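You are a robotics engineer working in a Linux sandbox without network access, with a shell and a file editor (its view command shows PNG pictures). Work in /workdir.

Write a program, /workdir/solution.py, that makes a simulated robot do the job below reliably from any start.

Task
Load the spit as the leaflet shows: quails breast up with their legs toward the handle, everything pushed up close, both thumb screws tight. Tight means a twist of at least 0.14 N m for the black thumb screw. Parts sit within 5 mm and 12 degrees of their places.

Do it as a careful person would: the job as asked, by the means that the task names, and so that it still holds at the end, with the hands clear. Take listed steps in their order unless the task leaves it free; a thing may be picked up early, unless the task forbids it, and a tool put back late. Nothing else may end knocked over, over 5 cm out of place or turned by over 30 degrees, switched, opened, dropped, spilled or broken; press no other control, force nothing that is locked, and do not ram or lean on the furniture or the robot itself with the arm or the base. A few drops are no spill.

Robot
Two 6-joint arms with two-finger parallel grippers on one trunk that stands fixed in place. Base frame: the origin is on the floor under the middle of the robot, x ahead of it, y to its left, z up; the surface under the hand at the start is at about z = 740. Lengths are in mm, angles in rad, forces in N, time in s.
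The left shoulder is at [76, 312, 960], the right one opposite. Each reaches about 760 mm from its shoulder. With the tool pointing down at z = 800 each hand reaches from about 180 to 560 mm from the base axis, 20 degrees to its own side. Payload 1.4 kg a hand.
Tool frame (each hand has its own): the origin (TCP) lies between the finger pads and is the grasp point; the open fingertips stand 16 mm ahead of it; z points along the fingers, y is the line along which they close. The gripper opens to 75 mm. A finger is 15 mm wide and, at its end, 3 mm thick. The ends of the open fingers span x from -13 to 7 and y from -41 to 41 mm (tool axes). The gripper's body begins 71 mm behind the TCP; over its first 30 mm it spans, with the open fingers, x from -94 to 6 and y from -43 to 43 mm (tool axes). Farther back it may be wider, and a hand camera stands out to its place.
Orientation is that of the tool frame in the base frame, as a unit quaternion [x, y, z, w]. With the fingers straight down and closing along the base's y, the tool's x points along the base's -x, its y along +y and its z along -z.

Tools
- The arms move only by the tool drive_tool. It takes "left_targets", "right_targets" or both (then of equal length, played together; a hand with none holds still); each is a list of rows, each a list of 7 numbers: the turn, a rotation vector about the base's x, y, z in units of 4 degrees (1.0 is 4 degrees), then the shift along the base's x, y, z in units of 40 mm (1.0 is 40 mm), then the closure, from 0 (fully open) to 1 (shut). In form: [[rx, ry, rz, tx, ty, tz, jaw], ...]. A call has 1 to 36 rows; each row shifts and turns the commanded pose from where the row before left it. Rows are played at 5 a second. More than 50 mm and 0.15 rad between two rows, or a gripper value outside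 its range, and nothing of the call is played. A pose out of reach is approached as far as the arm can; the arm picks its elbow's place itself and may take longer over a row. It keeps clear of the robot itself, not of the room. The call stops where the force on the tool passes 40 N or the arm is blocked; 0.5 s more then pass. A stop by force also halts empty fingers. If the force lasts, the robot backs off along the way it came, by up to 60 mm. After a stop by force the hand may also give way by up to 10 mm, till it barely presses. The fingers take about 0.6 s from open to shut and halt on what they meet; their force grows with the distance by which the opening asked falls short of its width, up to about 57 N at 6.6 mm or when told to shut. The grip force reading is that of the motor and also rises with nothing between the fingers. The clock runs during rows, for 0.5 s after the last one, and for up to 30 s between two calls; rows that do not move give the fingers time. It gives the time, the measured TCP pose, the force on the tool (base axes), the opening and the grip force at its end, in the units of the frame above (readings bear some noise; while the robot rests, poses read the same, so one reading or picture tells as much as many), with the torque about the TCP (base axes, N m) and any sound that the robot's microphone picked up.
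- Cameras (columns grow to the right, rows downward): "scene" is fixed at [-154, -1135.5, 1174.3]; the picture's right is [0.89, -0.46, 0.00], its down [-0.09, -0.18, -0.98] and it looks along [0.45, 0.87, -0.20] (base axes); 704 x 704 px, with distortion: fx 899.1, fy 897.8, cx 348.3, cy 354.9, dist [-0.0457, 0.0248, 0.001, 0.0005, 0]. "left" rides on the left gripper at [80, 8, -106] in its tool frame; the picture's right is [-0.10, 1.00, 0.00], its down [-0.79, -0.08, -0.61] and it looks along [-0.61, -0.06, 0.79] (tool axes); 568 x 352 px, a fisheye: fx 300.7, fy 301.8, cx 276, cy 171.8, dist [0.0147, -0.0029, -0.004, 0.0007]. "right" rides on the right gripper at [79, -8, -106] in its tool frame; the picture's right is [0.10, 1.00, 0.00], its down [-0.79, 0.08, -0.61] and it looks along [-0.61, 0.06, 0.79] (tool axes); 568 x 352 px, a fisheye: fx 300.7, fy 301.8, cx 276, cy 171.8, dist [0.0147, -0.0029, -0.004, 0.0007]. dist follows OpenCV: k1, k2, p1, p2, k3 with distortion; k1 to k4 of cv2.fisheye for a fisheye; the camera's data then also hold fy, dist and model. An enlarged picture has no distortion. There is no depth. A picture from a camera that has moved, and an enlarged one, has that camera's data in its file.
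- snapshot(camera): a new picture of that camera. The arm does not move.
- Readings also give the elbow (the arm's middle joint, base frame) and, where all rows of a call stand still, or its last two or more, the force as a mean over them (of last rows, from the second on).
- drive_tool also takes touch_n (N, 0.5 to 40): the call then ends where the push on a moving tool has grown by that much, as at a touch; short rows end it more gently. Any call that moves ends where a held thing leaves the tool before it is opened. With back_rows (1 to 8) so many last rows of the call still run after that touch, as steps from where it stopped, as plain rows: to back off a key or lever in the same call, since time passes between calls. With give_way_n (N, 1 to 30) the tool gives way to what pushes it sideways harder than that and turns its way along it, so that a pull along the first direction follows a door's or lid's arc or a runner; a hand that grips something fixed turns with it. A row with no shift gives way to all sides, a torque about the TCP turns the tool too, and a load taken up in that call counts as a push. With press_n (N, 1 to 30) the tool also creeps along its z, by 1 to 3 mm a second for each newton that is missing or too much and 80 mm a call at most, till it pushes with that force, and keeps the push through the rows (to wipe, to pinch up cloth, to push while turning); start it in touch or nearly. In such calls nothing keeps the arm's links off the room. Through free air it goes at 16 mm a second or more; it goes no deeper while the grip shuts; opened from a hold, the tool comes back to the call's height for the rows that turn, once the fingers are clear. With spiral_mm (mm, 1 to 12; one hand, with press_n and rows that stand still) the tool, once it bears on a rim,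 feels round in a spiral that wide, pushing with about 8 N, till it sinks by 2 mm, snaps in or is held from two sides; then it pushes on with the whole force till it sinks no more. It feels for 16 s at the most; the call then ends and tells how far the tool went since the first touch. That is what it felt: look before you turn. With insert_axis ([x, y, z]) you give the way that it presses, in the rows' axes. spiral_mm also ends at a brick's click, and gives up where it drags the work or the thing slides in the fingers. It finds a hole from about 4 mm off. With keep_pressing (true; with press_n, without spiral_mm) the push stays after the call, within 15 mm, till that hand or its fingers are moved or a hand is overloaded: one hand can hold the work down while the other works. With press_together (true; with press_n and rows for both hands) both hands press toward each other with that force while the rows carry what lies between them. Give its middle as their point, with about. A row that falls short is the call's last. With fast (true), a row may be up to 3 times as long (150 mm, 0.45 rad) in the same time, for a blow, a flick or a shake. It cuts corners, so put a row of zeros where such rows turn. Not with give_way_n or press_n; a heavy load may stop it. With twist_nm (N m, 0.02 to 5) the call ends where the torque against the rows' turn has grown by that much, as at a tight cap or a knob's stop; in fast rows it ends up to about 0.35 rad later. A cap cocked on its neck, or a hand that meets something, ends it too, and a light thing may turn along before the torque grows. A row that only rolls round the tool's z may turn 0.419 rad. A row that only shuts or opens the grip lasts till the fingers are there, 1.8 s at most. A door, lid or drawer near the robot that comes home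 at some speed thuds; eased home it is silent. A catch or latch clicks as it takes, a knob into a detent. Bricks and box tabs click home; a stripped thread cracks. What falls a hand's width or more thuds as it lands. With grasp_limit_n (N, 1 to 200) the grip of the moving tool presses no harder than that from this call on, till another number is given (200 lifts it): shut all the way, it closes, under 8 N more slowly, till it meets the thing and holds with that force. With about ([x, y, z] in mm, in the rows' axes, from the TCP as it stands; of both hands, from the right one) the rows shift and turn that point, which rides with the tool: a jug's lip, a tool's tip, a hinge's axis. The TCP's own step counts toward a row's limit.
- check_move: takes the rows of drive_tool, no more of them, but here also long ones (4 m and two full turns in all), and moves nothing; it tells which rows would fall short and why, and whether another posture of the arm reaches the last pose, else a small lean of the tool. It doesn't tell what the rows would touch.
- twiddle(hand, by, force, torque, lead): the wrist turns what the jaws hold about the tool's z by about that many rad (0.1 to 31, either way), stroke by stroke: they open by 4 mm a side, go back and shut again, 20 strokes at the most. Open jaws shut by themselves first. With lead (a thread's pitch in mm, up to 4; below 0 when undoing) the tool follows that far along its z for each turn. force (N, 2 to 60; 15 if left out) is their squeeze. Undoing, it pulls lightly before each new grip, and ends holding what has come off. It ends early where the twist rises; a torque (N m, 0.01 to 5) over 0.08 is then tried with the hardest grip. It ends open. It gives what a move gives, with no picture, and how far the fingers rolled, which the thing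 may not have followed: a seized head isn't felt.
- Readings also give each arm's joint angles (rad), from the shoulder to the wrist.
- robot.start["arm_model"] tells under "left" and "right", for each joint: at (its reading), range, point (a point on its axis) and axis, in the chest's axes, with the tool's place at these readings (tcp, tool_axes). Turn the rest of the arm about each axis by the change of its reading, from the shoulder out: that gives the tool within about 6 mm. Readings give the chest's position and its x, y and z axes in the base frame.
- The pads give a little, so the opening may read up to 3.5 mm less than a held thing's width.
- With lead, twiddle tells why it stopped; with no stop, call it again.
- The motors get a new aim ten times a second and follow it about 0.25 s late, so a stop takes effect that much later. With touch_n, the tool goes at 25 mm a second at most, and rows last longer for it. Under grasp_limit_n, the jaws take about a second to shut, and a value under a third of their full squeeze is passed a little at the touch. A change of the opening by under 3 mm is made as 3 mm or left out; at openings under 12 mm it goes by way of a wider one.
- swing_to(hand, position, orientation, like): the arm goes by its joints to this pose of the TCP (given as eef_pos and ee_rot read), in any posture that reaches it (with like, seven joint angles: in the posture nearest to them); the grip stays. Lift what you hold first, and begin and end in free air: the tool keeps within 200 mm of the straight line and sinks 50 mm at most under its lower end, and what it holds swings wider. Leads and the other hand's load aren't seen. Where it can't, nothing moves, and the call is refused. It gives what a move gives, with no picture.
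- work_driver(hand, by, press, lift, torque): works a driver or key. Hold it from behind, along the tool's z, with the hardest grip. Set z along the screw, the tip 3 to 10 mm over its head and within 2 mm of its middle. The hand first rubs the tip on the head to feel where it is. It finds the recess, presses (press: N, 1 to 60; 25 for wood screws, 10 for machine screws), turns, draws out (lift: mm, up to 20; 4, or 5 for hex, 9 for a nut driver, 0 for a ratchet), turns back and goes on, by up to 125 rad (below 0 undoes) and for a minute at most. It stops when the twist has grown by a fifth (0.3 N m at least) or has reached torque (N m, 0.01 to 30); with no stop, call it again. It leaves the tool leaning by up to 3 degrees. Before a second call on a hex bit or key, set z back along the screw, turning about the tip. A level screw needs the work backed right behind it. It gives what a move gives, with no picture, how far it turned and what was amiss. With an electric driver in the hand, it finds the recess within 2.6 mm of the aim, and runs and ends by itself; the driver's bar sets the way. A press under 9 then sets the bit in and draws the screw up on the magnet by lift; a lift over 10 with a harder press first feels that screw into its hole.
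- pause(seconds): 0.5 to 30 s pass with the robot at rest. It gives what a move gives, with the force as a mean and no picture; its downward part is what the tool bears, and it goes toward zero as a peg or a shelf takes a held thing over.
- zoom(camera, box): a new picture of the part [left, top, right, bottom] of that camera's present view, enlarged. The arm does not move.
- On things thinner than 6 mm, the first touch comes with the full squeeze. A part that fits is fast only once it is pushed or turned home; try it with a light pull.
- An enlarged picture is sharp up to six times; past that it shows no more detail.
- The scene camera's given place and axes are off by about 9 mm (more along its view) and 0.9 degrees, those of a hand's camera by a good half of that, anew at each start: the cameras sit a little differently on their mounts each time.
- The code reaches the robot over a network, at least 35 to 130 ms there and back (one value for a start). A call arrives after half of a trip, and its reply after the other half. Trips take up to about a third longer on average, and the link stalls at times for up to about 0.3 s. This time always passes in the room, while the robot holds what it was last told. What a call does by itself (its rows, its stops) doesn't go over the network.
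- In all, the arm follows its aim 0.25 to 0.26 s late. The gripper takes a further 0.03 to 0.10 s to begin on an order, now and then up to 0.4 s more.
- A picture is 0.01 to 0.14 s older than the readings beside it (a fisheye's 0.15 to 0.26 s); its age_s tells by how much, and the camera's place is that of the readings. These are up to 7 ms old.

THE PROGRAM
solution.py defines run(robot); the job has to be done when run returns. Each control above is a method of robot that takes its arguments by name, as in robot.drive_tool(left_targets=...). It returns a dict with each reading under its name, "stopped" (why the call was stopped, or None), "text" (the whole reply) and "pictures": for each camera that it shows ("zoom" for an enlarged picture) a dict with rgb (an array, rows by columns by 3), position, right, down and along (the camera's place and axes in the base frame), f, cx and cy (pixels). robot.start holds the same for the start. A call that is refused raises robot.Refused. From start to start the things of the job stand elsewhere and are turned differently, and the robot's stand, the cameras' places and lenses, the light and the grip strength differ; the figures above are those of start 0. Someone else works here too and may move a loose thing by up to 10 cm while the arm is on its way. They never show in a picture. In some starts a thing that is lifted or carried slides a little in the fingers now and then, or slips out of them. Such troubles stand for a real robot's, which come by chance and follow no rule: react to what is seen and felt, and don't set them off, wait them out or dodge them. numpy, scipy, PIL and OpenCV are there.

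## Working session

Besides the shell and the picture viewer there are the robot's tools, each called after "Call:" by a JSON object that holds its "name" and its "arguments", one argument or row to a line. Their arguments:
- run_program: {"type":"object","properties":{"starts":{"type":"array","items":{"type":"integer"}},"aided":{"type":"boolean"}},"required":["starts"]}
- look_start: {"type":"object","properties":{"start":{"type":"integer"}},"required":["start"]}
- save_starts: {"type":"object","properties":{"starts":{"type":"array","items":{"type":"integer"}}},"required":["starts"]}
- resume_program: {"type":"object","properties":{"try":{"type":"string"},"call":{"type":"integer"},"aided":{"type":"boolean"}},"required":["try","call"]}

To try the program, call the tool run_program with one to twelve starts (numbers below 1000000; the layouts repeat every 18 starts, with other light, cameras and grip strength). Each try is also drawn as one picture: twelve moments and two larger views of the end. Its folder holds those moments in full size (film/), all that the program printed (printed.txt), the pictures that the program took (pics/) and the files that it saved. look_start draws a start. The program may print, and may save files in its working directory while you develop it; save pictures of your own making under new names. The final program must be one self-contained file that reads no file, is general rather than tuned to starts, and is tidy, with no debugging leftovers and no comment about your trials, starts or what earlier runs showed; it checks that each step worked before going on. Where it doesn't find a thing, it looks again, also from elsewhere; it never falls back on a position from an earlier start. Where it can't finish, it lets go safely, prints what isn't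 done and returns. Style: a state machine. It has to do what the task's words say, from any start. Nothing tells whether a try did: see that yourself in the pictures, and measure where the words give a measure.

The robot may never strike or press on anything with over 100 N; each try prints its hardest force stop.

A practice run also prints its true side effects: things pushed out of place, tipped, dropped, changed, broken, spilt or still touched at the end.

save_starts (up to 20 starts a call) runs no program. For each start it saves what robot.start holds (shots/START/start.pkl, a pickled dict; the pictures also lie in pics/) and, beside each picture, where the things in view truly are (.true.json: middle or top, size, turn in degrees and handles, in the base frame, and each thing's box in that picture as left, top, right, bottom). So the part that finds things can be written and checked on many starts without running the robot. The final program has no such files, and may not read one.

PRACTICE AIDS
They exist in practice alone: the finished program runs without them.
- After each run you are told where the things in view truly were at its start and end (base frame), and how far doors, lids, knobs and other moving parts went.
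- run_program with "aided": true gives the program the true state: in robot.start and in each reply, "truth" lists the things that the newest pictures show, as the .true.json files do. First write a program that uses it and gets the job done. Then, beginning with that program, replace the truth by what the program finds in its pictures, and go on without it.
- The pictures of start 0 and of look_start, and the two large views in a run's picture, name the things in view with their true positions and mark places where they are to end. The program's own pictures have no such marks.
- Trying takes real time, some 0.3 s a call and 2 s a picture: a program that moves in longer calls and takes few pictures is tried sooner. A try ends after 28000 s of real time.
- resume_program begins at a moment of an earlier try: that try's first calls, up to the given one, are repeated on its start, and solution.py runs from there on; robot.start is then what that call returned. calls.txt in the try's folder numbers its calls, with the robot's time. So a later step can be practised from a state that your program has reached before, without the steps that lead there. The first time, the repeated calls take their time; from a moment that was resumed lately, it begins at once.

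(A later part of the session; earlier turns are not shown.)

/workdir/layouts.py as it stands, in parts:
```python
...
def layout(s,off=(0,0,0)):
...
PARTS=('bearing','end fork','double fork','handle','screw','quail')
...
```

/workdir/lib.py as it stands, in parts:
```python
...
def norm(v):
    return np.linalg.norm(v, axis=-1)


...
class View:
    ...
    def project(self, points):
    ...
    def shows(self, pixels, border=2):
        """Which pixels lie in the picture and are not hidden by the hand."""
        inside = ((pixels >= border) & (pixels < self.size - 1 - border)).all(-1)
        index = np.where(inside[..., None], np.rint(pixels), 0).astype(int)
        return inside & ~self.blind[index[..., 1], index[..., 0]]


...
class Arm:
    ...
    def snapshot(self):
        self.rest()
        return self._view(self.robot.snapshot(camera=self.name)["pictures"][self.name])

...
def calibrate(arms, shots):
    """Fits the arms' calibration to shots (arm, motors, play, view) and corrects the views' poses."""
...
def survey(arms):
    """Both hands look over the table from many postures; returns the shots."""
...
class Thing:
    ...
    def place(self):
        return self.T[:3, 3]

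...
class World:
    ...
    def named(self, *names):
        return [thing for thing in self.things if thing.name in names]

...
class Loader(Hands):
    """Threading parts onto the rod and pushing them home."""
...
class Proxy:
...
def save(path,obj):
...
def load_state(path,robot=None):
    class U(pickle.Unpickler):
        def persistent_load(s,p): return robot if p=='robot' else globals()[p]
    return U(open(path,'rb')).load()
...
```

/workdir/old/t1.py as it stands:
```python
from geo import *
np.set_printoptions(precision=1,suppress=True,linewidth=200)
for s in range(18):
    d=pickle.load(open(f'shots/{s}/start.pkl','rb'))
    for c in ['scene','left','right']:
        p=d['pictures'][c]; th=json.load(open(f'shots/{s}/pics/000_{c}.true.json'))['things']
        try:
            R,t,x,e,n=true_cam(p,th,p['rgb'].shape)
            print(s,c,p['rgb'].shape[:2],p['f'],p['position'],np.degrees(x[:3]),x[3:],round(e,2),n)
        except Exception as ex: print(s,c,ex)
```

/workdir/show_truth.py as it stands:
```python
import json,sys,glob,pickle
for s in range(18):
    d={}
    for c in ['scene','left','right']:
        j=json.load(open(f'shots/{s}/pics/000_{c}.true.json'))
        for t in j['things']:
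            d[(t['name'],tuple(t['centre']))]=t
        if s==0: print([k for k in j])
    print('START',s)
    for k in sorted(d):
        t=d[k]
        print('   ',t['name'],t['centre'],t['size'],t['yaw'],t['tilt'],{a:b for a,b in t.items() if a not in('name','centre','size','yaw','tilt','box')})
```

```bash
cd /workdir && cat exp_common.py exp7.py screw_dev.py layouts.py t1.py build.sh dev.py mont.py; tail -30 src/d_shapes.py | head -5; ls runs | tail -5
```

```text
import pickle,time,os,sys,glob,traceback
np.set_printoptions(precision=1,suppress=True,linewidth=220)
def flat(p,yaw): return pose(turn([0,0,yaw]),p)
def show(T): return '%s x%s z%s'%(T[:3,3],np.round(T[:3,0]*57.3,1),np.round(T[:3,2]*57.3,1))
def dif(A,B):
    d=difference(A,B); return 'turn%s shift%s'%(d[:3]*57.3,d[3:])
def overlay(v,items=()):
    im=v.rgb[...,::-1].copy()
    for shape,T in items:
        for a in edges_in_view(shape,T,v)[1]: cv2.circle(im,tuple(int(x) for x in a*8),8,(0,0,255),-1,cv2.LINE_AA,3)
    return im
def pic(name,v,items=()): cv2.imwrite(name+'.png',overlay(v,items))
def montage(ims,n=3,size=400,name='m.png'):
    m=[cv2.resize(cv2.imread(i) if isinstance(i,str) else i if isinstance(i,np.ndarray) else i.rgb[...,::-1],(size,size)) for i in ims]; m+=[m[0]*0]*(-len(m)%n)
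    cv2.imwrite(name,np.vstack([np.hstack(m[i:i+n]) for i in range(0,len(m),n)]))
LOG=[]; ROBOT=[None]
def log(*a):
    r=ROBOT[0]
    with open('log.txt','a') as f: print('%4d'%(r.calls if r else 0),*a,file=f)
class Proxy:
    def __init__(s,r,calls=0): s.r=r; s.calls=calls; s.start=r.start; s.Refused=r.Refused; s.last=s.read=r.start; s.truth=r.start.get('truth',[]); ROBOT[0]=s
    def __getattr__(s,n):
        f=getattr(s.r,n)
        def g(**k):
            s.calls+=1; s.last=f(**k)
            if 'left_width' in s.last: s.read=s.last
            if s.last.get('truth'): s.truth=s.last['truth']
            odd={a:b for a,b in s.last.items() if (a=='stopped' and b) or 'reach' in a or 'sound' in a or 'hear' in a}
            if odd: log('!!',n,str(odd)[:250])
            return s.last
        return g
def save(path,obj):
    class P(pickle.Pickler):
        def persistent_id(s,o):
            if isinstance(o,Proxy): return 'robot'
            if isinstance(o,type) and globals().get(o.__name__) is o: return o.__name__
            if isinstance(o,Shape):
                for k,v in globals().items():
                    if v is o: return k
            if isinstance(o,View): o._slopes={}; o.maps={}
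    with open(path,'wb') as f: P(f,2).dump(obj)
def load_state(path,robot=None):
    class U(pickle.Unpickler):
        def persistent_load(s,p): return robot if p=='robot' else globals()[p]
    return U(open(path,'rb')).load()
def key_of(r): return '%.1f_%d'%(r['time'],round(sum(r['left_joint angles'])*1e3+sum(r['right_joint angles'])*1e3))
def checkpoint(robot,name,state):
    r=robot.pause(seconds=.5); save('/workdir/state/%s.pkl'%key_of(r),(robot.calls,state)); log('CHECK',name,'call',robot.calls,'t',r['time'])
def restore(robot):
    p=Proxy(robot)
    if robot.start['time']<1: return p,None
    path='/workdir/state/%s.pkl'%key_of(robot.start)
    if not os.path.exists(path):
        path=min(glob.glob('/workdir/state/*.pkl'),key=lambda f:abs(float(os.path.basename(f).split('_')[0])-robot.start['time'])+.1*abs(int(f[:-4].split('_')[1])-int(key_of(robot.start).split('_')[1]))); print('nearest',path,key_of(robot.start))
    p.calls,state=load_state(path,p); return p,state
TRUE_NAME={'bearing':'bearing','end fork':'end fork','double fork':'double','quail':'raw quail','handle':'handle','screw':'black'}
def true_near(name,P):
    c=[t for t in ROBOT[0].truth if TRUE_NAME.get(name,name) in t['name']] if ROBOT[0] else []
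    if not c: return ''
    t=min(c,key=lambda t:norm(np.array(t['centre'])-P)); return 'TRUE %s y%d t%d'%([int(x) for x in t['centre']],t['yaw'],t['tilt'])
def spy():
    G=globals()
    def wrap(owner,name,after):
        f=owner[name] if isinstance(owner,dict) else getattr(owner,name)
        def g(*a,**k):
            t0=time.time(); r=f(*a,**k); after(r,time.time()-t0,*a,**k); return r
        owner.__setitem__(name,g) if isinstance(owner,dict) else setattr(owner,name,g)
    def located(r,dt,name,guesses,shifts,views,spread):
        T,f=r; who=sys._getframe(2).f_code.co_name
        log(' ',who,name,'%.2f'%f,T[:3,3],'y%.1f'%np.degrees(np.arctan2(T[1,0],T[0,0])),dif(inverse(guesses[0])@T,np.eye(4)),true_near(name,T[:3,3]))
        cv2.imwrite('f%04d_%s.jpg'%(ROBOT[0].calls,who),np.hstack([cv2.resize(overlay(v,[(kind_of(name).shape,T)]),(400,400)) for v in views[:3]]))
    wrap(G,'locate',located)
    wrap(Arm,'slide',lambda r,dt,arm,start,d,dist,limit,*a:log('  slide',arm.name,'%.1f/%.1f'%(r,dist),dif(arm.tool,shifted(start,r*d)),arm.width))
    wrap(Loader,'rod_error',lambda r,dt,*a:log('  rod_error',r))
    wrap(Loader,'best_reach',lambda r,dt,j,thing,o,s,goal:log('  best_reach',r[0].name,show(r[1].T),'from %.0f to %.0f goal %.0f'%(s,r[2],goal),'%.1fs'%dt))
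    wrap(G,'plan_transfer',lambda r,dt,*a:log('  transfer',r[0].name,show(r[1].T),'to',show(r[2]),'%.1fs'%dt))
    wrap(Hands,'take',lambda r,dt,j,arm,thing,o:log('  took',arm.name,thing.name,arm.width,show(o.T)))
def aided_setup(job,robot):
    arms,W=job.arms,job.world; seen={}
    def note(r):
        for t in r.get('truth',[]): seen[(t['name'],tuple(np.round(np.array(t['centre'])/20)))]=t
    note(robot.start)
    shots=survey(arms); gap,n=calibrate(arms,shots); note(robot.last); views=[s[3] for s in shots]
    tr=lambda n:[t for t in seen.values() if n in t['name']]
    b=tr('bearing')[0]; P=np.array(b['centre'])
    T,f=max([fit(BEARING,flat(P+[dx,0,-5],deg(b['yaw'])),views[::2],[.03,.03,.1,10,10,10],spans=(8,5,3,2,1.5)) for dx in (-12,0,12)],key=lambda r:r[1])
    off=T[:3,3]-P; log('offset',off,f); W.table=740+off[2]
    def add(name,shape,t,yaw=0,loc=(0,0,0)):
        th=Thing(name,shape,flat(np.array(t['centre'])+off,deg(t['yaw']+yaw))@pose(None,loc)); W.things.append(th); return th
    add('bearing',BEARING,b)
    for t in tr('end fork'): add('end fork',END_FORK,t,0,(-17.5,0,-5))
    for t in tr('double'): add('double fork',DOUBLE_FORK,t)
    for t in tr('raw quail'): add('quail',QUAIL,t,0,(0,0,-5.5))
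    for t in tr('handle'): add('handle',HANDLE,t)
    for t in tr('black'):
        th=add('screw',SCREW,t); P=th.place
        vs=sorted(views,key=lambda v:norm(v.eye-P)+1e4*(not v.shows(v.project(P[None]),20)[0]))[:6]
        T,f=search(SCREW,[pose(turn(y*EZ)@turn(k*EY),np.r_[P[:2],W.table+12.6]-9*np.array([np.cos(y),np.sin(y),0])) for y in np.arange(24)*np.pi/12 for k in (0,deg(20))],grid([10,10,4]),vs,(.01,.1,.1,5,5,5)); th.put(T); log('screw',show(T),f)
    add('tray',TRAY,tr('tray')[0]); h=add('holder',HOLDER,tr('holder')[0])
    if tr('leaflet'): add('leaflet',LEAFLET,tr('leaflet')[0])
    else: W.things.append(Thing('leaflet',LEAFLET,flat([780,0,873],deg(-90))))
    S=flat(h.place+[200,-74,70],deg(-90)); stand,rod=Thing('stand',STAND,S),Thing('rod',ROD,S); W.things+=[stand,rod]
    L,R=arms; job.use(L); sv=W.look(L,rod.place,150,3,[rod,stand]); job.use(R); tv=W.look(R,apply(rod.T,[430,0,0]),110,3,[rod])
    T,f1=search(STAND,[rod.T],grid([14,14,8]),sv,[.02,.02,.03,8,8,8]); E,f2=search(ROD_END,[T@pose(None,[448,0,0])],grid([14,16,12]),tv,[.02,.02,.03,8,8,8])
    x=unit(E[:3,3]-T[:3,3]); job.length=norm(E[:3,3]-T[:3,3]); rod.put(pose(axes_from(np.cross(EZ,x),np.cross(x,np.cross(EZ,x))),T[:3,3])); stand.put(rod.T); job.rod=rod
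    log('rod',show(rod.T),job.length,f1,f2); save('/workdir/v/survey_%d.pkl'%os.getpid(),dict(shots=shots,seen=list(seen.values()),sv=sv,tv=tv,rod=rod.T,off=off))
def later_world(job):
    W=copy.copy(job.world); W.things=W.things+[Thing(s.name,kind_of(s.name).shape,job.slot(s.seat)@s.flip) for s in LEAFLET_STEPS]; return W
def fetch(job,thing,mounts):
    for n in range(3):
        job.observe(thing); c,m=best_mount(job.world,thing,thing.T,mounts); log('mount cost',c)
        if c<3.5: job.lift(m.arm,thing,m.grip); return m.arm,m.flip
        arm,g,T=plan_transfer(job.world,job.world,job.arms,thing,mounts); job.lift(arm,thing,g); job.put_down(arm,T)
def load_one(job,robot,step):
    W=job.world; mounts=job.rod_mounts(step); log('STEP',step.name,step.seat,len(mounts))
    thing=min([t for t in W.named(step.name) if t not in job.loaded],key=lambda t:min(best_mount(W,t,t.T,mounts)[0],5)+.001*t.place[1])
    arm,flip=fetch(job,thing,mounts); job.thread(arm,step,flip)
    if step.name!='handle':
        while not job.carry(arm,step,flip) and step.entry:
            job.centre(arm,flip); job.let_go(arm); arm=job.regrip(thing,step,flip); job.centre(arm,flip)
        if step.entry: job.mate(arm,step,flip)
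    job.let_go(arm,6 if step.entry==20 else 22)
    if step.name not in('quail','handle'): job.push_home(thing,step,flip)
    T=job.measure_on_rod(thing); log('SEATED',step.name,step.seat,show(T@inverse(flip))); job.loaded.append(thing); checkpoint(robot,step.name,job)
def run(robot):
    spy(); robot,job=restore(robot)
    if job is None:
        job=Loader(robot); aided_setup(job,robot); checkpoint(robot,'ready',job)
        W=job.world; later=later_world(job)
        for t in W.named('bearing','end fork','double fork','handle','quail'):
            step=[s for s in LEAFLET_STEPS if s.name==t.name][0]
            if t.name!='bearing' and all(hold_cost(later,a,t.T@g.T,g.width,(t,))>3 for a in job.arms for g in kind_of(t.name).grips):
                log('CLEAR',t.name); job.observe(t); arm,g,T=plan_transfer(W,later,job.arms,t,job.rod_mounts(step)); job.lift(arm,t,g); job.put_down(arm,T)
        checkpoint(robot,'cleared',job)
    for step in LEAFLET_STEPS[len(job.loaded):]: load_one(job,robot,step)
def screw_guesses(P,table):
    return [pose(turn(y*EZ)@turn(t*EY),np.r_[P[:2],table+12.6]-9*np.array([np.cos(y),np.sin(y),0])) for y in np.arange(24)*np.pi/12 for t in (0,deg(20))]
def tilted_grip(theta,depth=5):
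    a=np.cos(theta)*-EZ+np.sin(theta)*EX; c=np.cos(theta)*EX+np.sin(theta)*EZ
    return grip(np.cross(a,c),a,depth,24.5)
def standing(P,az): return pose(np.c_[-EZ,np.cross([-np.cos(az),-np.sin(az),0],-EZ),[-np.cos(az),-np.sin(az),0]],P)
def tr(robot,*names,z=0):
    for t in robot.snapshot(camera='scene').get('truth',[]):
        if any(n in t['name'] for n in names) and t['centre'][2]>z: print('   TRUE',{k:v for k,v in t.items() if k not in('box','size')})
def tools(robot,S,arm,fk):
    top=apply(fk.T,[0,0,21]); ims=[]
    at=lambda h,az: standing(top+(34+h)*EZ,az)@arm.held[1]
    def rep(tag):
        T=arm.tool@inverse(arm.held[1]); print(tag,'tip',apply(T,[34,0,0])-top,'axis',T[:2,0]*57.3,'az %.0f'%np.degrees(np.arctan2(-T[1,2],-T[0,2])),robot.read[arm.name+'_ft_force'],robot.read[arm.name+'_torque'],arm.width,end=' ')
        for t in robot.snapshot(camera='scene').get('truth',[]):
            if t['centre'][2]>790 and ('black' in t['name'] or 'end fork' in t['name']): print(t['name'][:2],[int(x) for x in t['centre']],int(t['yaw']),t['tilt'],end=' ')
        print()
    def shot(): ims.append(arm.zoom(top+10*EZ,70))
    return top,ims,at,rep,shot
def knob_hold(P,tilt,az,depth=5):
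    a=np.array([np.sin(tilt)*np.cos(az),np.sin(tilt)*np.sin(az),-np.cos(tilt)])
    return grip(np.array([-np.sin(az),np.cos(az),0]),a,depth,24.5,0,P).T
def arc(arm,P,tilt,a0,a1,step=.12):
    return [arm.reach(knob_hold(P,tilt,a0+(a1-a0)*s),.02) for s in eased(abs(a1-a0)/step)]
def trs(robot):
    return ' '.join('%s%s %d %d'%(t['name'][:2],[int(x) for x in t['centre']],t['yaw'],t['tilt']) for t in robot.snapshot(camera='scene').get('truth',[]) if t['centre'][2]>790 and ('black' in t['name'] or 'end fork' in t['name']))
from dev import *
import json,glob
class A:
    def __init__(s,name,side): s.name=name; s.side=side; s.base=np.eye(4); s.offsets=np.zeros(6); s.held=None; s.width=75
    reach=Arm.reach; tool_at=Arm.tool_at
def truth_of(s):
    seen={}
    for f in glob.glob(f'/workdir/shots/{s}/pics/*.true.json'):
        for t in json.load(open(f))['things']: seen[(t['name'],tuple(t['centre']))]=t
    return list(seen.values())
def layout(s,off=(0,0,0)):
    job=Loader.__new__(Loader); job.arms=[A('left',1),A('right',-1)]; W=job.world=World(); job.loaded=[]; job.length=451.; W.table+=off[2]
    T=truth_of(s); tr=lambda n:[t for t in T if n in t['name']]
    def add(name,shape,t,yaw=0,loc=(0,0,0)):
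        th=Thing(name,shape,flat(np.array(t['centre'])+off,deg(t['yaw']+yaw))@pose(None,loc)); W.things.append(th); return th
    add('bearing',BEARING,tr('bearing')[0])
    for t in tr('end fork'): add('end fork',END_FORK,t,0,(-17.5,0,-5))
    for t in tr('double'): add('double fork',DOUBLE_FORK,t)
    for t in tr('raw quail'): add('quail',QUAIL,t,0,(0,0,-5.5))
    for t in tr('handle'): add('handle',HANDLE,t)
    for t in tr('black'):
        th=add('screw',SCREW,t,-90); th.put(th.T@pose(turn(deg(90-t['tilt'])*EY))@pose(None,(-13.5,0,0)))
    qs=tr('raw quail'); add('tray',TRAY,tr('tray')[0] if tr('tray') else dict(centre=np.mean([q['centre'] for q in qs],0)-[0,0,24],yaw=np.mean([q['yaw'] for q in qs])-1)); h=add('holder',HOLDER,tr('holder')[0])
    c={1:[490,140,819],17:[590,190,819]}.get(s,np.array(tr('holder')[0]['centre'])+[200,-75,70])
    W.things.append(Thing('leaflet',LEAFLET,flat(np.array([c[0]+185,c[1]-330,873])+off,deg(-90))))
    S=flat(np.array(c)+off,deg(-90)); job.rod=Thing('rod',ROD,S); W.things+=[Thing('stand',STAND,S),job.rod]
    return job
PARTS=('bearing','end fork','double fork','handle','screw','quail')
if __name__=='__main__':
  for s in range(18):
    job=layout(s); W=job.world; o=[]
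    for t in W.named(*PARTS):
        n=sum(np.isfinite(hold_cost(W,a,t.T@g.T,g.width,(t,))) for a in job.arms for g in kind_of(t.name).grips)
        if n<2: o.append('%s(%d) %s dx%d s%d y%d'%(t.name,n,t.place[:2].astype(int),*job.on_rod(t.T)[[1,0],3],yawof(t.T)))
    print(s,job.rod.place[:2],' | '.join(o))
from layouts import *
for s in range(18):
    job=layout(s); W=job.world; o=[]; t0=time.time()
    for t in W.named(*PARTS):
        T=list(itertools.islice(ways_to_take(W,job.arms,t),12)); c=min([k.cost for k in T],default=99)
        if c>3:
            B=list(itertools.islice(ways_to_take(W,job.arms,t,job.rod.T[:3,1]),40)); cb=min([k.cost for k in B],default=99)
            o.append('%s %s dx%d s%d: %d c%.1f astride %d c%.1f'%(t.name,t.place[:2].astype(int),*job.on_rod(t.T)[[1,0],3],len(T),c,len(B),cb))
    print(s,'%.0fs'%(time.time()-t0),' | '.join(o))
#!/bin/bash
# lib.py = library + development helpers; solution.py = that + an experiment file
cd /workdir; cat src/[a-z]_*.py exp_common.py > lib.py; cat lib.py $1 > solution.py; python3 -m py_compile solution.py
import os; os.environ.setdefault('OMP_NUM_THREADS','1')
from lib import *
import pickle,mont,sys,time
np.set_printoptions(precision=1,suppress=True,linewidth=220)
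def V(d):
    v=View.__new__(View); v.__dict__.update(d); v._slopes={}; v.maps={}; return v
def tri(eyes,rays):
    A=np.eye(3)-rays[:,:,None]*rays[:,None,:]
    p=np.linalg.solve(A.sum(0),(A@eyes[...,None]).sum(0))[:,0]
    return p,norm((A@(p-eyes)[...,None])[...,0])
def load(run): return pickle.load(open(f'/workdir/runs/{run}/out.pkl','rb'))
def ip(u): return tuple(int(round(x)) for x in u)
class Fake: pass
def arms_of(D):
    rb=Fake(); rb.start=D['start']; arms=[Arm(rb,'left',1),Arm(rb,'right',-1)]
    for a in arms: a.calibration=D['cal'][a.name]
    return arms
def draw(v,items,scale=1):
    im=cv2.resize(v.rgb[...,::-1],None,fx=scale,fy=scale,interpolation=cv2.INTER_CUBIC)
    for shape,T in items:
        p,u,n=edges_in_view(shape,T,v)
        for a in u: cv2.circle(im,ip((a+.5)*scale*8-4),8,(0,0,255),-1,cv2.LINE_AA,3)
    return im
def flat(p,yaw): return pose(turn([0,0,yaw]),p)
def yawof(T): return np.degrees(np.arctan2(T[1,0],T[0,0]))
def fit_each(shape,T,vs,spread):
    """fit per view shifts by moving each camera sideways"""
    out=[]
    for v in vs:
        Ti,f=fit(shape,T,[v],[1e-3]*3+[6,6,6],spans=(6,6,4,2.5,1.5,1,.8),view_slack=.01)
        d=Ti[:3,3]-T[:3,3]; ray=unit(T[:3,3]-v.eye); out.append(((d-ray*(d@ray)),d@ray,f))
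    return out
def edge_score(shape,T,vs):
    tot=0;n=0
    for v in vs:
        Ti,_=fit(shape,T,[v],[.01]*3+[2,2,2],spans=(1.5,.8,.6),view_slack=.01)
        p,u,nn=edges_in_view(shape,Ti,v); s=v.scale(T[:3,3]); o,c=edge_offsets(v,u,nn,1.0*s)
        tot+=(c*np.exp(-(o/s/.35)**2)).sum(); n+=len(o)
    return tot/n
def tune(make,p,sets,step=.5,rounds=2):
    p=dict(p); sc=lambda p:np.mean([edge_score(make(**p),T,vs) for T,vs in sets]); best=sc(p)
    for r in range(rounds):
        for k in p:
            for s in (step,-step):
                while True:
                    q=dict(p); q[k]+=s; v=sc(q)
                    if v<=best: break
                    p,best=q,v
        print(round(best,3),p,flush=True); step/=2
    return p
import sys,cv2,numpy as np
def mont(files,cols,out,scale=1.0,label=True):
    ims=[cv2.imread(f) if isinstance(f,str) else f for f in files]
    ims=[cv2.resize(i,None,fx=scale,fy=scale,interpolation=cv2.INTER_AREA if scale<1 else cv2.INTER_CUBIC) for i in ims]
    h=max(i.shape[0] for i in ims);w=max(i.shape[1] for i in ims)
    rows=(len(ims)+cols-1)//cols
    M=np.zeros((rows*h,cols*w,3),np.uint8)
    for k,i in enumerate(ims):
        r,c=divmod(k,cols)
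        M[r*h:r*h+i.shape[0],c*w:c*w+i.shape[1]]=i
        if label and isinstance(files[k],str):
            t='/'.join(files[k].split('/')[-3::2])
            cv2.putText(M,t,(c*w+4,r*h+14),0,0.45,(0,0,0),3);cv2.putText(M,t,(c*w+4,r*h+14),0,0.45,(0,255,255),1)
    cv2.imwrite(out,M)
if __name__=='__main__':
    mont(sys.argv[4:],int(sys.argv[2]),sys.argv[1],float(sys.argv[3]))
HANDLE = Shape([lathe([(-50, 14.4), (-34, 14.4)], 8), lathe([(-34, 14.1), (45, 14.1), (50, 11)], 8)],
               [(square(-50, 6.5, 6.5), -EX)], spacing=4)
QUAIL = Fleshy([lathe([(-47, 19), (-35, 27), (22, 27), (47, 13)], 10) + 5.5 * EZ], [
    [(-34.7, 13.0, 4.9, 8.9), (-23.9, 5.9, 1.0, 18.5), (25.3, 2.2, -6.2, 12.1)],                             # flank
    [(-36.4, 9.9, 19.0, 8.8), (-24.8, 7.6, 20.4, 12.1), (-8.6, 9.6, 19.7, 9.5)],                             # breast
033_start8
034_start8
035_start8
036_start8
037_start8
```

View /workdir/start0/pics/000_scene.png

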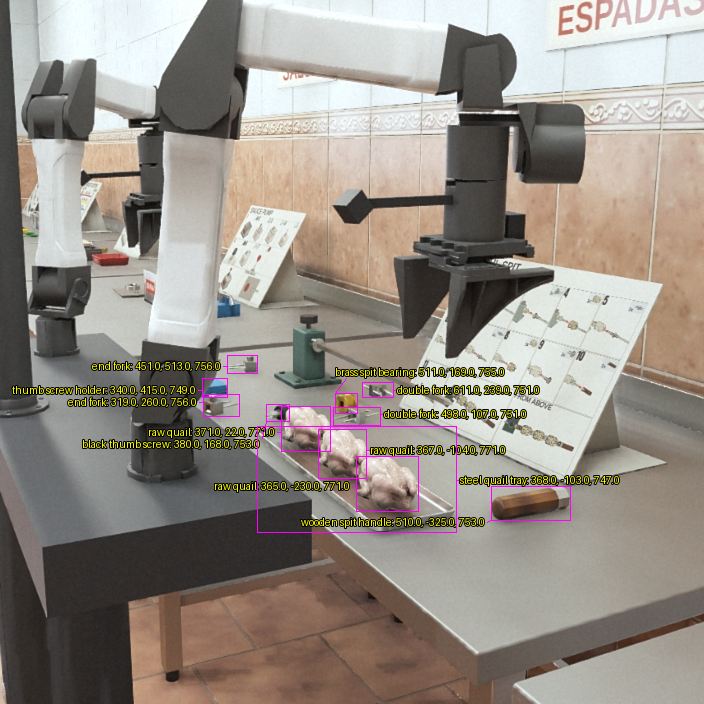

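```bash
cd /workdir && ./build.sh exp7.py && time python3 t1.py; ls v | head -50; python3 show_truth.py 0 2>&1 | head -30
```

```text
0 2s 
1 6s double fork [453 172] dx-37 s-32: 1 c3.3 astride 0 c99.0 | handle [ 591 -343] dx101 s483: 0 c99.0 astride 0 c99.0 | screw [281 192] dx-208 s-52: 9 c3.1 astride 1 c3.8
2 2s 
3 4s double fork [638  38] dx98 s202: 0 c99.0 astride 0 c99.0
4 2s 
5 3s double fork [ 552 -114] dx12 s354: 0 c99.0 astride 0 c99.0 | screw [639 154] dx99 s85: 12 c3.2 astride 11 c3.6
6 3s 
7 2s 
8 4s double fork [534 233] dx-6 s106: 2 c3.8 astride 8 c1.9
9 5s double fork [583  13] dx43 s127: 0 c99.0 astride 0 c99.0 | screw [511 196] dx-28 s-56: 1 c3.3 astride 0 c99.0
10 3s screw [567 207] dx27 s32: 2 c3.8 astride 0 c99.0
11 4s double fork [552 243] dx12 s46: 0 c99.0 astride 0 c99.0
12 2s 
13 3s double fork [625 145] dx35 s194: 0 c99.0 astride 5 c4.0
14 4s end fork [631  11] dx41 s228: 0 c99.0 astride 2 c5.4 | double fork [635 104] dx45 s136: 1 c5.1 astride 0 c99.0
15 4s screw [322 375] dx-167 s-35: 12 c3.1 astride 0 c99.0 | screw [593 185] dx103 s154: 1 c3.7 astride 0 c99.0
16 4s double fork [581 174] dx41 s115: 0 c99.0 astride 2 c4.4 | double fork [585 -15] dx45 s305: 0 c99.0 astride 0 c99.0
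17 4s end fork [606  -3] dx16 s193: 0 c99.0 astride 1 c4.3 | double fork [673  79] dx83 s111: 1 c3.6 astride 0 c99.0 | handle [ 634 -146] dx44 s336: 0 c99.0 astride 0 c99.0
a.png
a.txt
b.png
b.txt
m1.png
m2.png
qc.pkl
qm.pkl
survey_5357.pkl
z1.png
z2.png
['time_s', 'things']
['time_s', 'things']
['time_s', 'things']
START 0
    black thumb screw [380.0, 168.0, 753.0] [25.0, 25.0, 41.0] 109.0 90 {'foot_top_z': [736.0, 769.0]}
    black thumb screw [410.0, 574.0, 753.0] [25.0, 25.0, 41.0] 107.0 90 {'foot_top_z': [739.0, 766.0]}
    brass spit bearing [511.0, 169.0, 755.0] [24.0, 30.0, 30.0] 16.0 0 {'foot_top_z': [740.0, 770.0]}
    double fork [498.0, 107.0, 751.0] [84.0, 28.0, 22.0] -167.0 0 {'foot_top_z': [740.0, 762.0]}
    double fork [611.0, 239.0, 751.0] [84.0, 28.0, 22.0] 86.0 0 {'foot_top_z': [740.0, 762.0]}
    end fork [319.0, 260.0, 756.0] [57.0, 28.0, 32.0] 17.0 0 {'foot_top_z': [740.0, 772.0]}
    end fork [451.0, 513.0, 756.0] [57.0, 28.0, 32.0] 167.0 0 {'foot_top_z': [740.0, 772.0]}
    raw quail [365.0, -230.0, 771.0] [94.0, 58.0, 54.0] -88.0 0 {'foot_top_z': [744.0, 798.0]}
    raw quail [367.0, -104.0, 771.0] [94.0, 58.0, 54.0] -96.0 0 {'foot_top_z': [744.0, 798.0]}
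    raw quail [371.0, 22.0, 771.0] [94.0, 58.0, 54.0] -87.0 0 {'foot_top_z': [744.0, 798.0]}
    steel quail tray [368.0, -103.0, 747.0] [400.0, 115.0, 14.0] -91.0 0 {'foot_top_z': [740.0, 754.0]}
    thumb screw holder [340.0, 415.0, 749.0] [110.0, 50.0, 18.0] -90.0 0 {'foot_top_z': [740.0, 758.0]}
    wooden spit handle [510.0, -325.0, 753.0] [100.0, 27.0, 27.0] 177.0 0 {'foot_top_z': [740.0, 767.0]}
START 1
    black thumb screw [255.0, -1.0, 749.0] [25.0, 25.0, 41.0] -138.0 70 {'foot_top_z': [728.0, 771.0]}
    black thumb screw [276.0, 205.0, 757.0] [25.0, 25.0, 41.0] -157.0 104 {'foot_top_z': [736.0, 777.0]}
    brass spit bearing [350.0, 442.0, 755.0] [24.0, 30.0, 30.0] 164.0 0 {'foot_top_z': [740.0, 770.0]}
    double fork [385.0, 35.0, 751.0] [84.0, 28.0, 22.0] 143.0 0 {'foot_top_z': [740.0, 762.0]}
    double fork [453.0, 172.0, 751.0] [84.0, 28.0, 22.0] -38.0 0 {'foot_top_z': [740.0, 762.0]}
    end fork [316.0, 356.0, 756.0] [57.0, 28.0, 32.0] 84.0 0 {'foot_top_z': [740.0, 772.0]}
    end fork [412.0, 361.0, 756.0] [57.0, 28.0, 32.0] 145.0 0 {'foot_top_z': [740.0, 772.0]}
    raw quail [340.0, -388.0, 771.0] [94.0, 58.0, 54.0] -90.0 0 {'foot_top_z': [744.0, 798.0]}
    raw quail [347.0, -263.0, 771.0] [94.0, 58.0, 54.0] -98.0 0 {'foot_top_z': [744.0, 798.0]}
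    raw quail [355.0, -137.0, 771.0] [94.0, 58.0, 54.0] -89.0 0 {'foot_top_z': [744.0, 798.0]}
    steel quail tray [347.0, -262.0, 747.0] [400.0, 115.0, 14.0] -93.0 0 {'foot_top_z': [740.0, 754.0]}
    thumb screw holder [312.0, 189.0, 749.0] [110.0, 50.0, 18.0] -98.0 0 {'foot_top_z': [740.0, 758.0]}
real	1m0.510s
user	1m0.438s
sys	0m0.048s
```

```bash
cd /workdir && cat > q4.py <<'E'
from layouts import *
D=load_state('v/survey_5357.pkl'); views=[s[3] for s in D['shots']]
xs=np.arange(150,900,1.5); ys=np.arange(700,-700,-1.5)
P=np.stack(np.broadcast_arrays(xs[::-1,None],ys[None,:],740+D['off'][2]+8.),-1)
st=[];cov=0
for v in views:
    u=v.project(P); ok=v.shows(u)&(norm(P-v.eye)<520)&((P-v.eye)@v.T[:3,2]>0)
    im=cv2.remap(v.rgb,u.astype(np.float32),None,cv2.INTER_LINEAR).astype(np.float32); im[~ok]=np.nan; st.append(im); cov=cov+ok
med=np.nan_to_num(np.nanmedian(st,0)).astype(np.uint8)[...,::-1].copy()
c=cv2.applyColorMap(np.clip(cov*20,0,255).astype(np.uint8),cv2.COLORMAP_JET)
for s in range(18):
    for t in layout(s).world.named(*PARTS):
        cv2.circle(c,(int((700-t.place[1])/1.5),int((900-t.place[0])/1.5)),3,(255,255,255),-1)
cv2.imwrite('v/a.png',np.vstack([med,c]))
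print([t['name'] for t in D['seen']])
E
python3 q4.py 2>&1 | grep -v Warn
```

```text
  med=np.nan_to_num(np.nanmedian(st,0)).astype(np.uint8)[...,::-1].copy()
['brass spit bearing', 'end fork', 'raw quail', 'double fork', 'raw quail', 'double fork', 'raw quail', 'end fork', 'wooden spit handle', 'black thumb screw', 'black thumb screw', 'steel quail tray', 'thumb screw holder']
```

View /workdir/v/a.png

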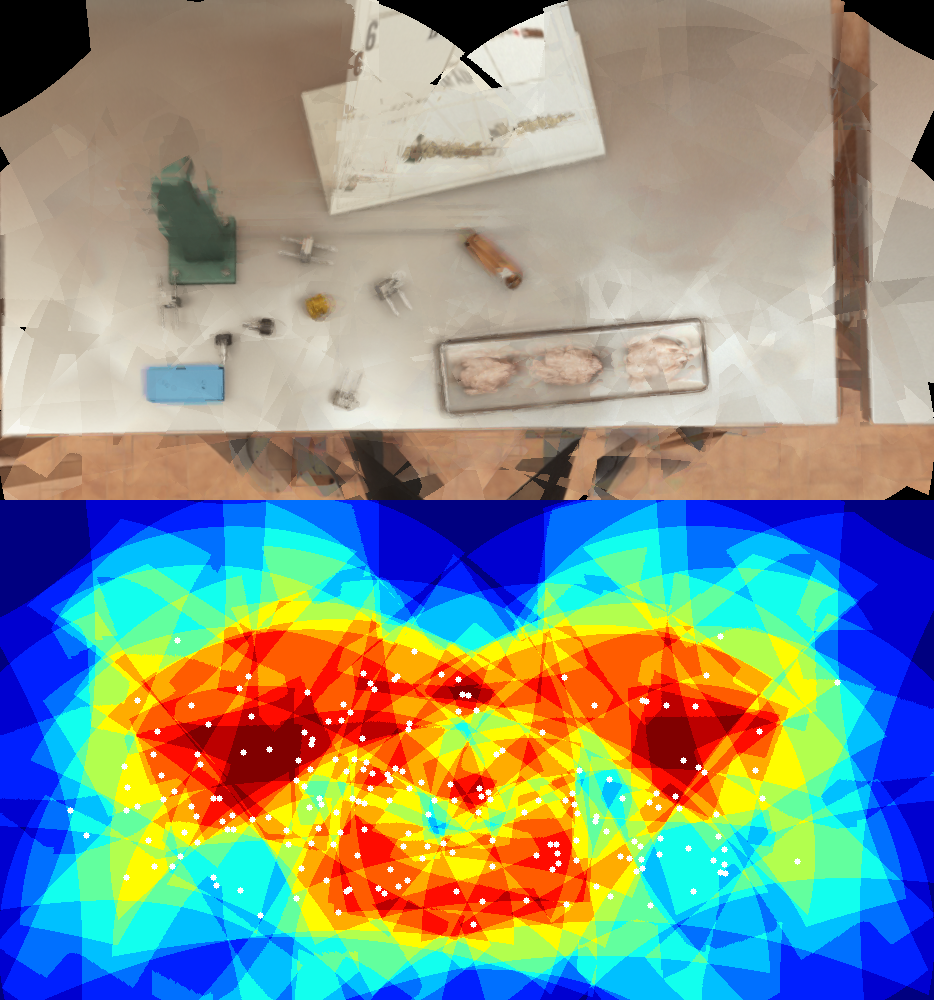

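```bash
cd /workdir && mkdir -p surveys && cat > exp8.py <<'E'
def run(robot):
    robot=Proxy(robot); job=Loader(robot); seen={}
    f=robot.r.snapshot
    def note(r):
        for t in r.get('truth',[]): seen[(t['name'],tuple(np.round(np.array(t['centre'])/20)))]=t
    note(robot.start)
    def snap(**k):
        r=f(**k); note(r); return r
    robot.snapshot=snap
    shots=survey(job.arms); gap,n=calibrate(job.arms,shots)
    sc=robot.snapshot(camera='scene')['pictures']['scene']
    save('survey.pkl',dict(job=job,shots=shots,seen=list(seen.values()),scene=sc,n=n,gap=gap)); print(n.min(),n.mean())
E
./build.sh exp8.py
```

```text
(no output)
```

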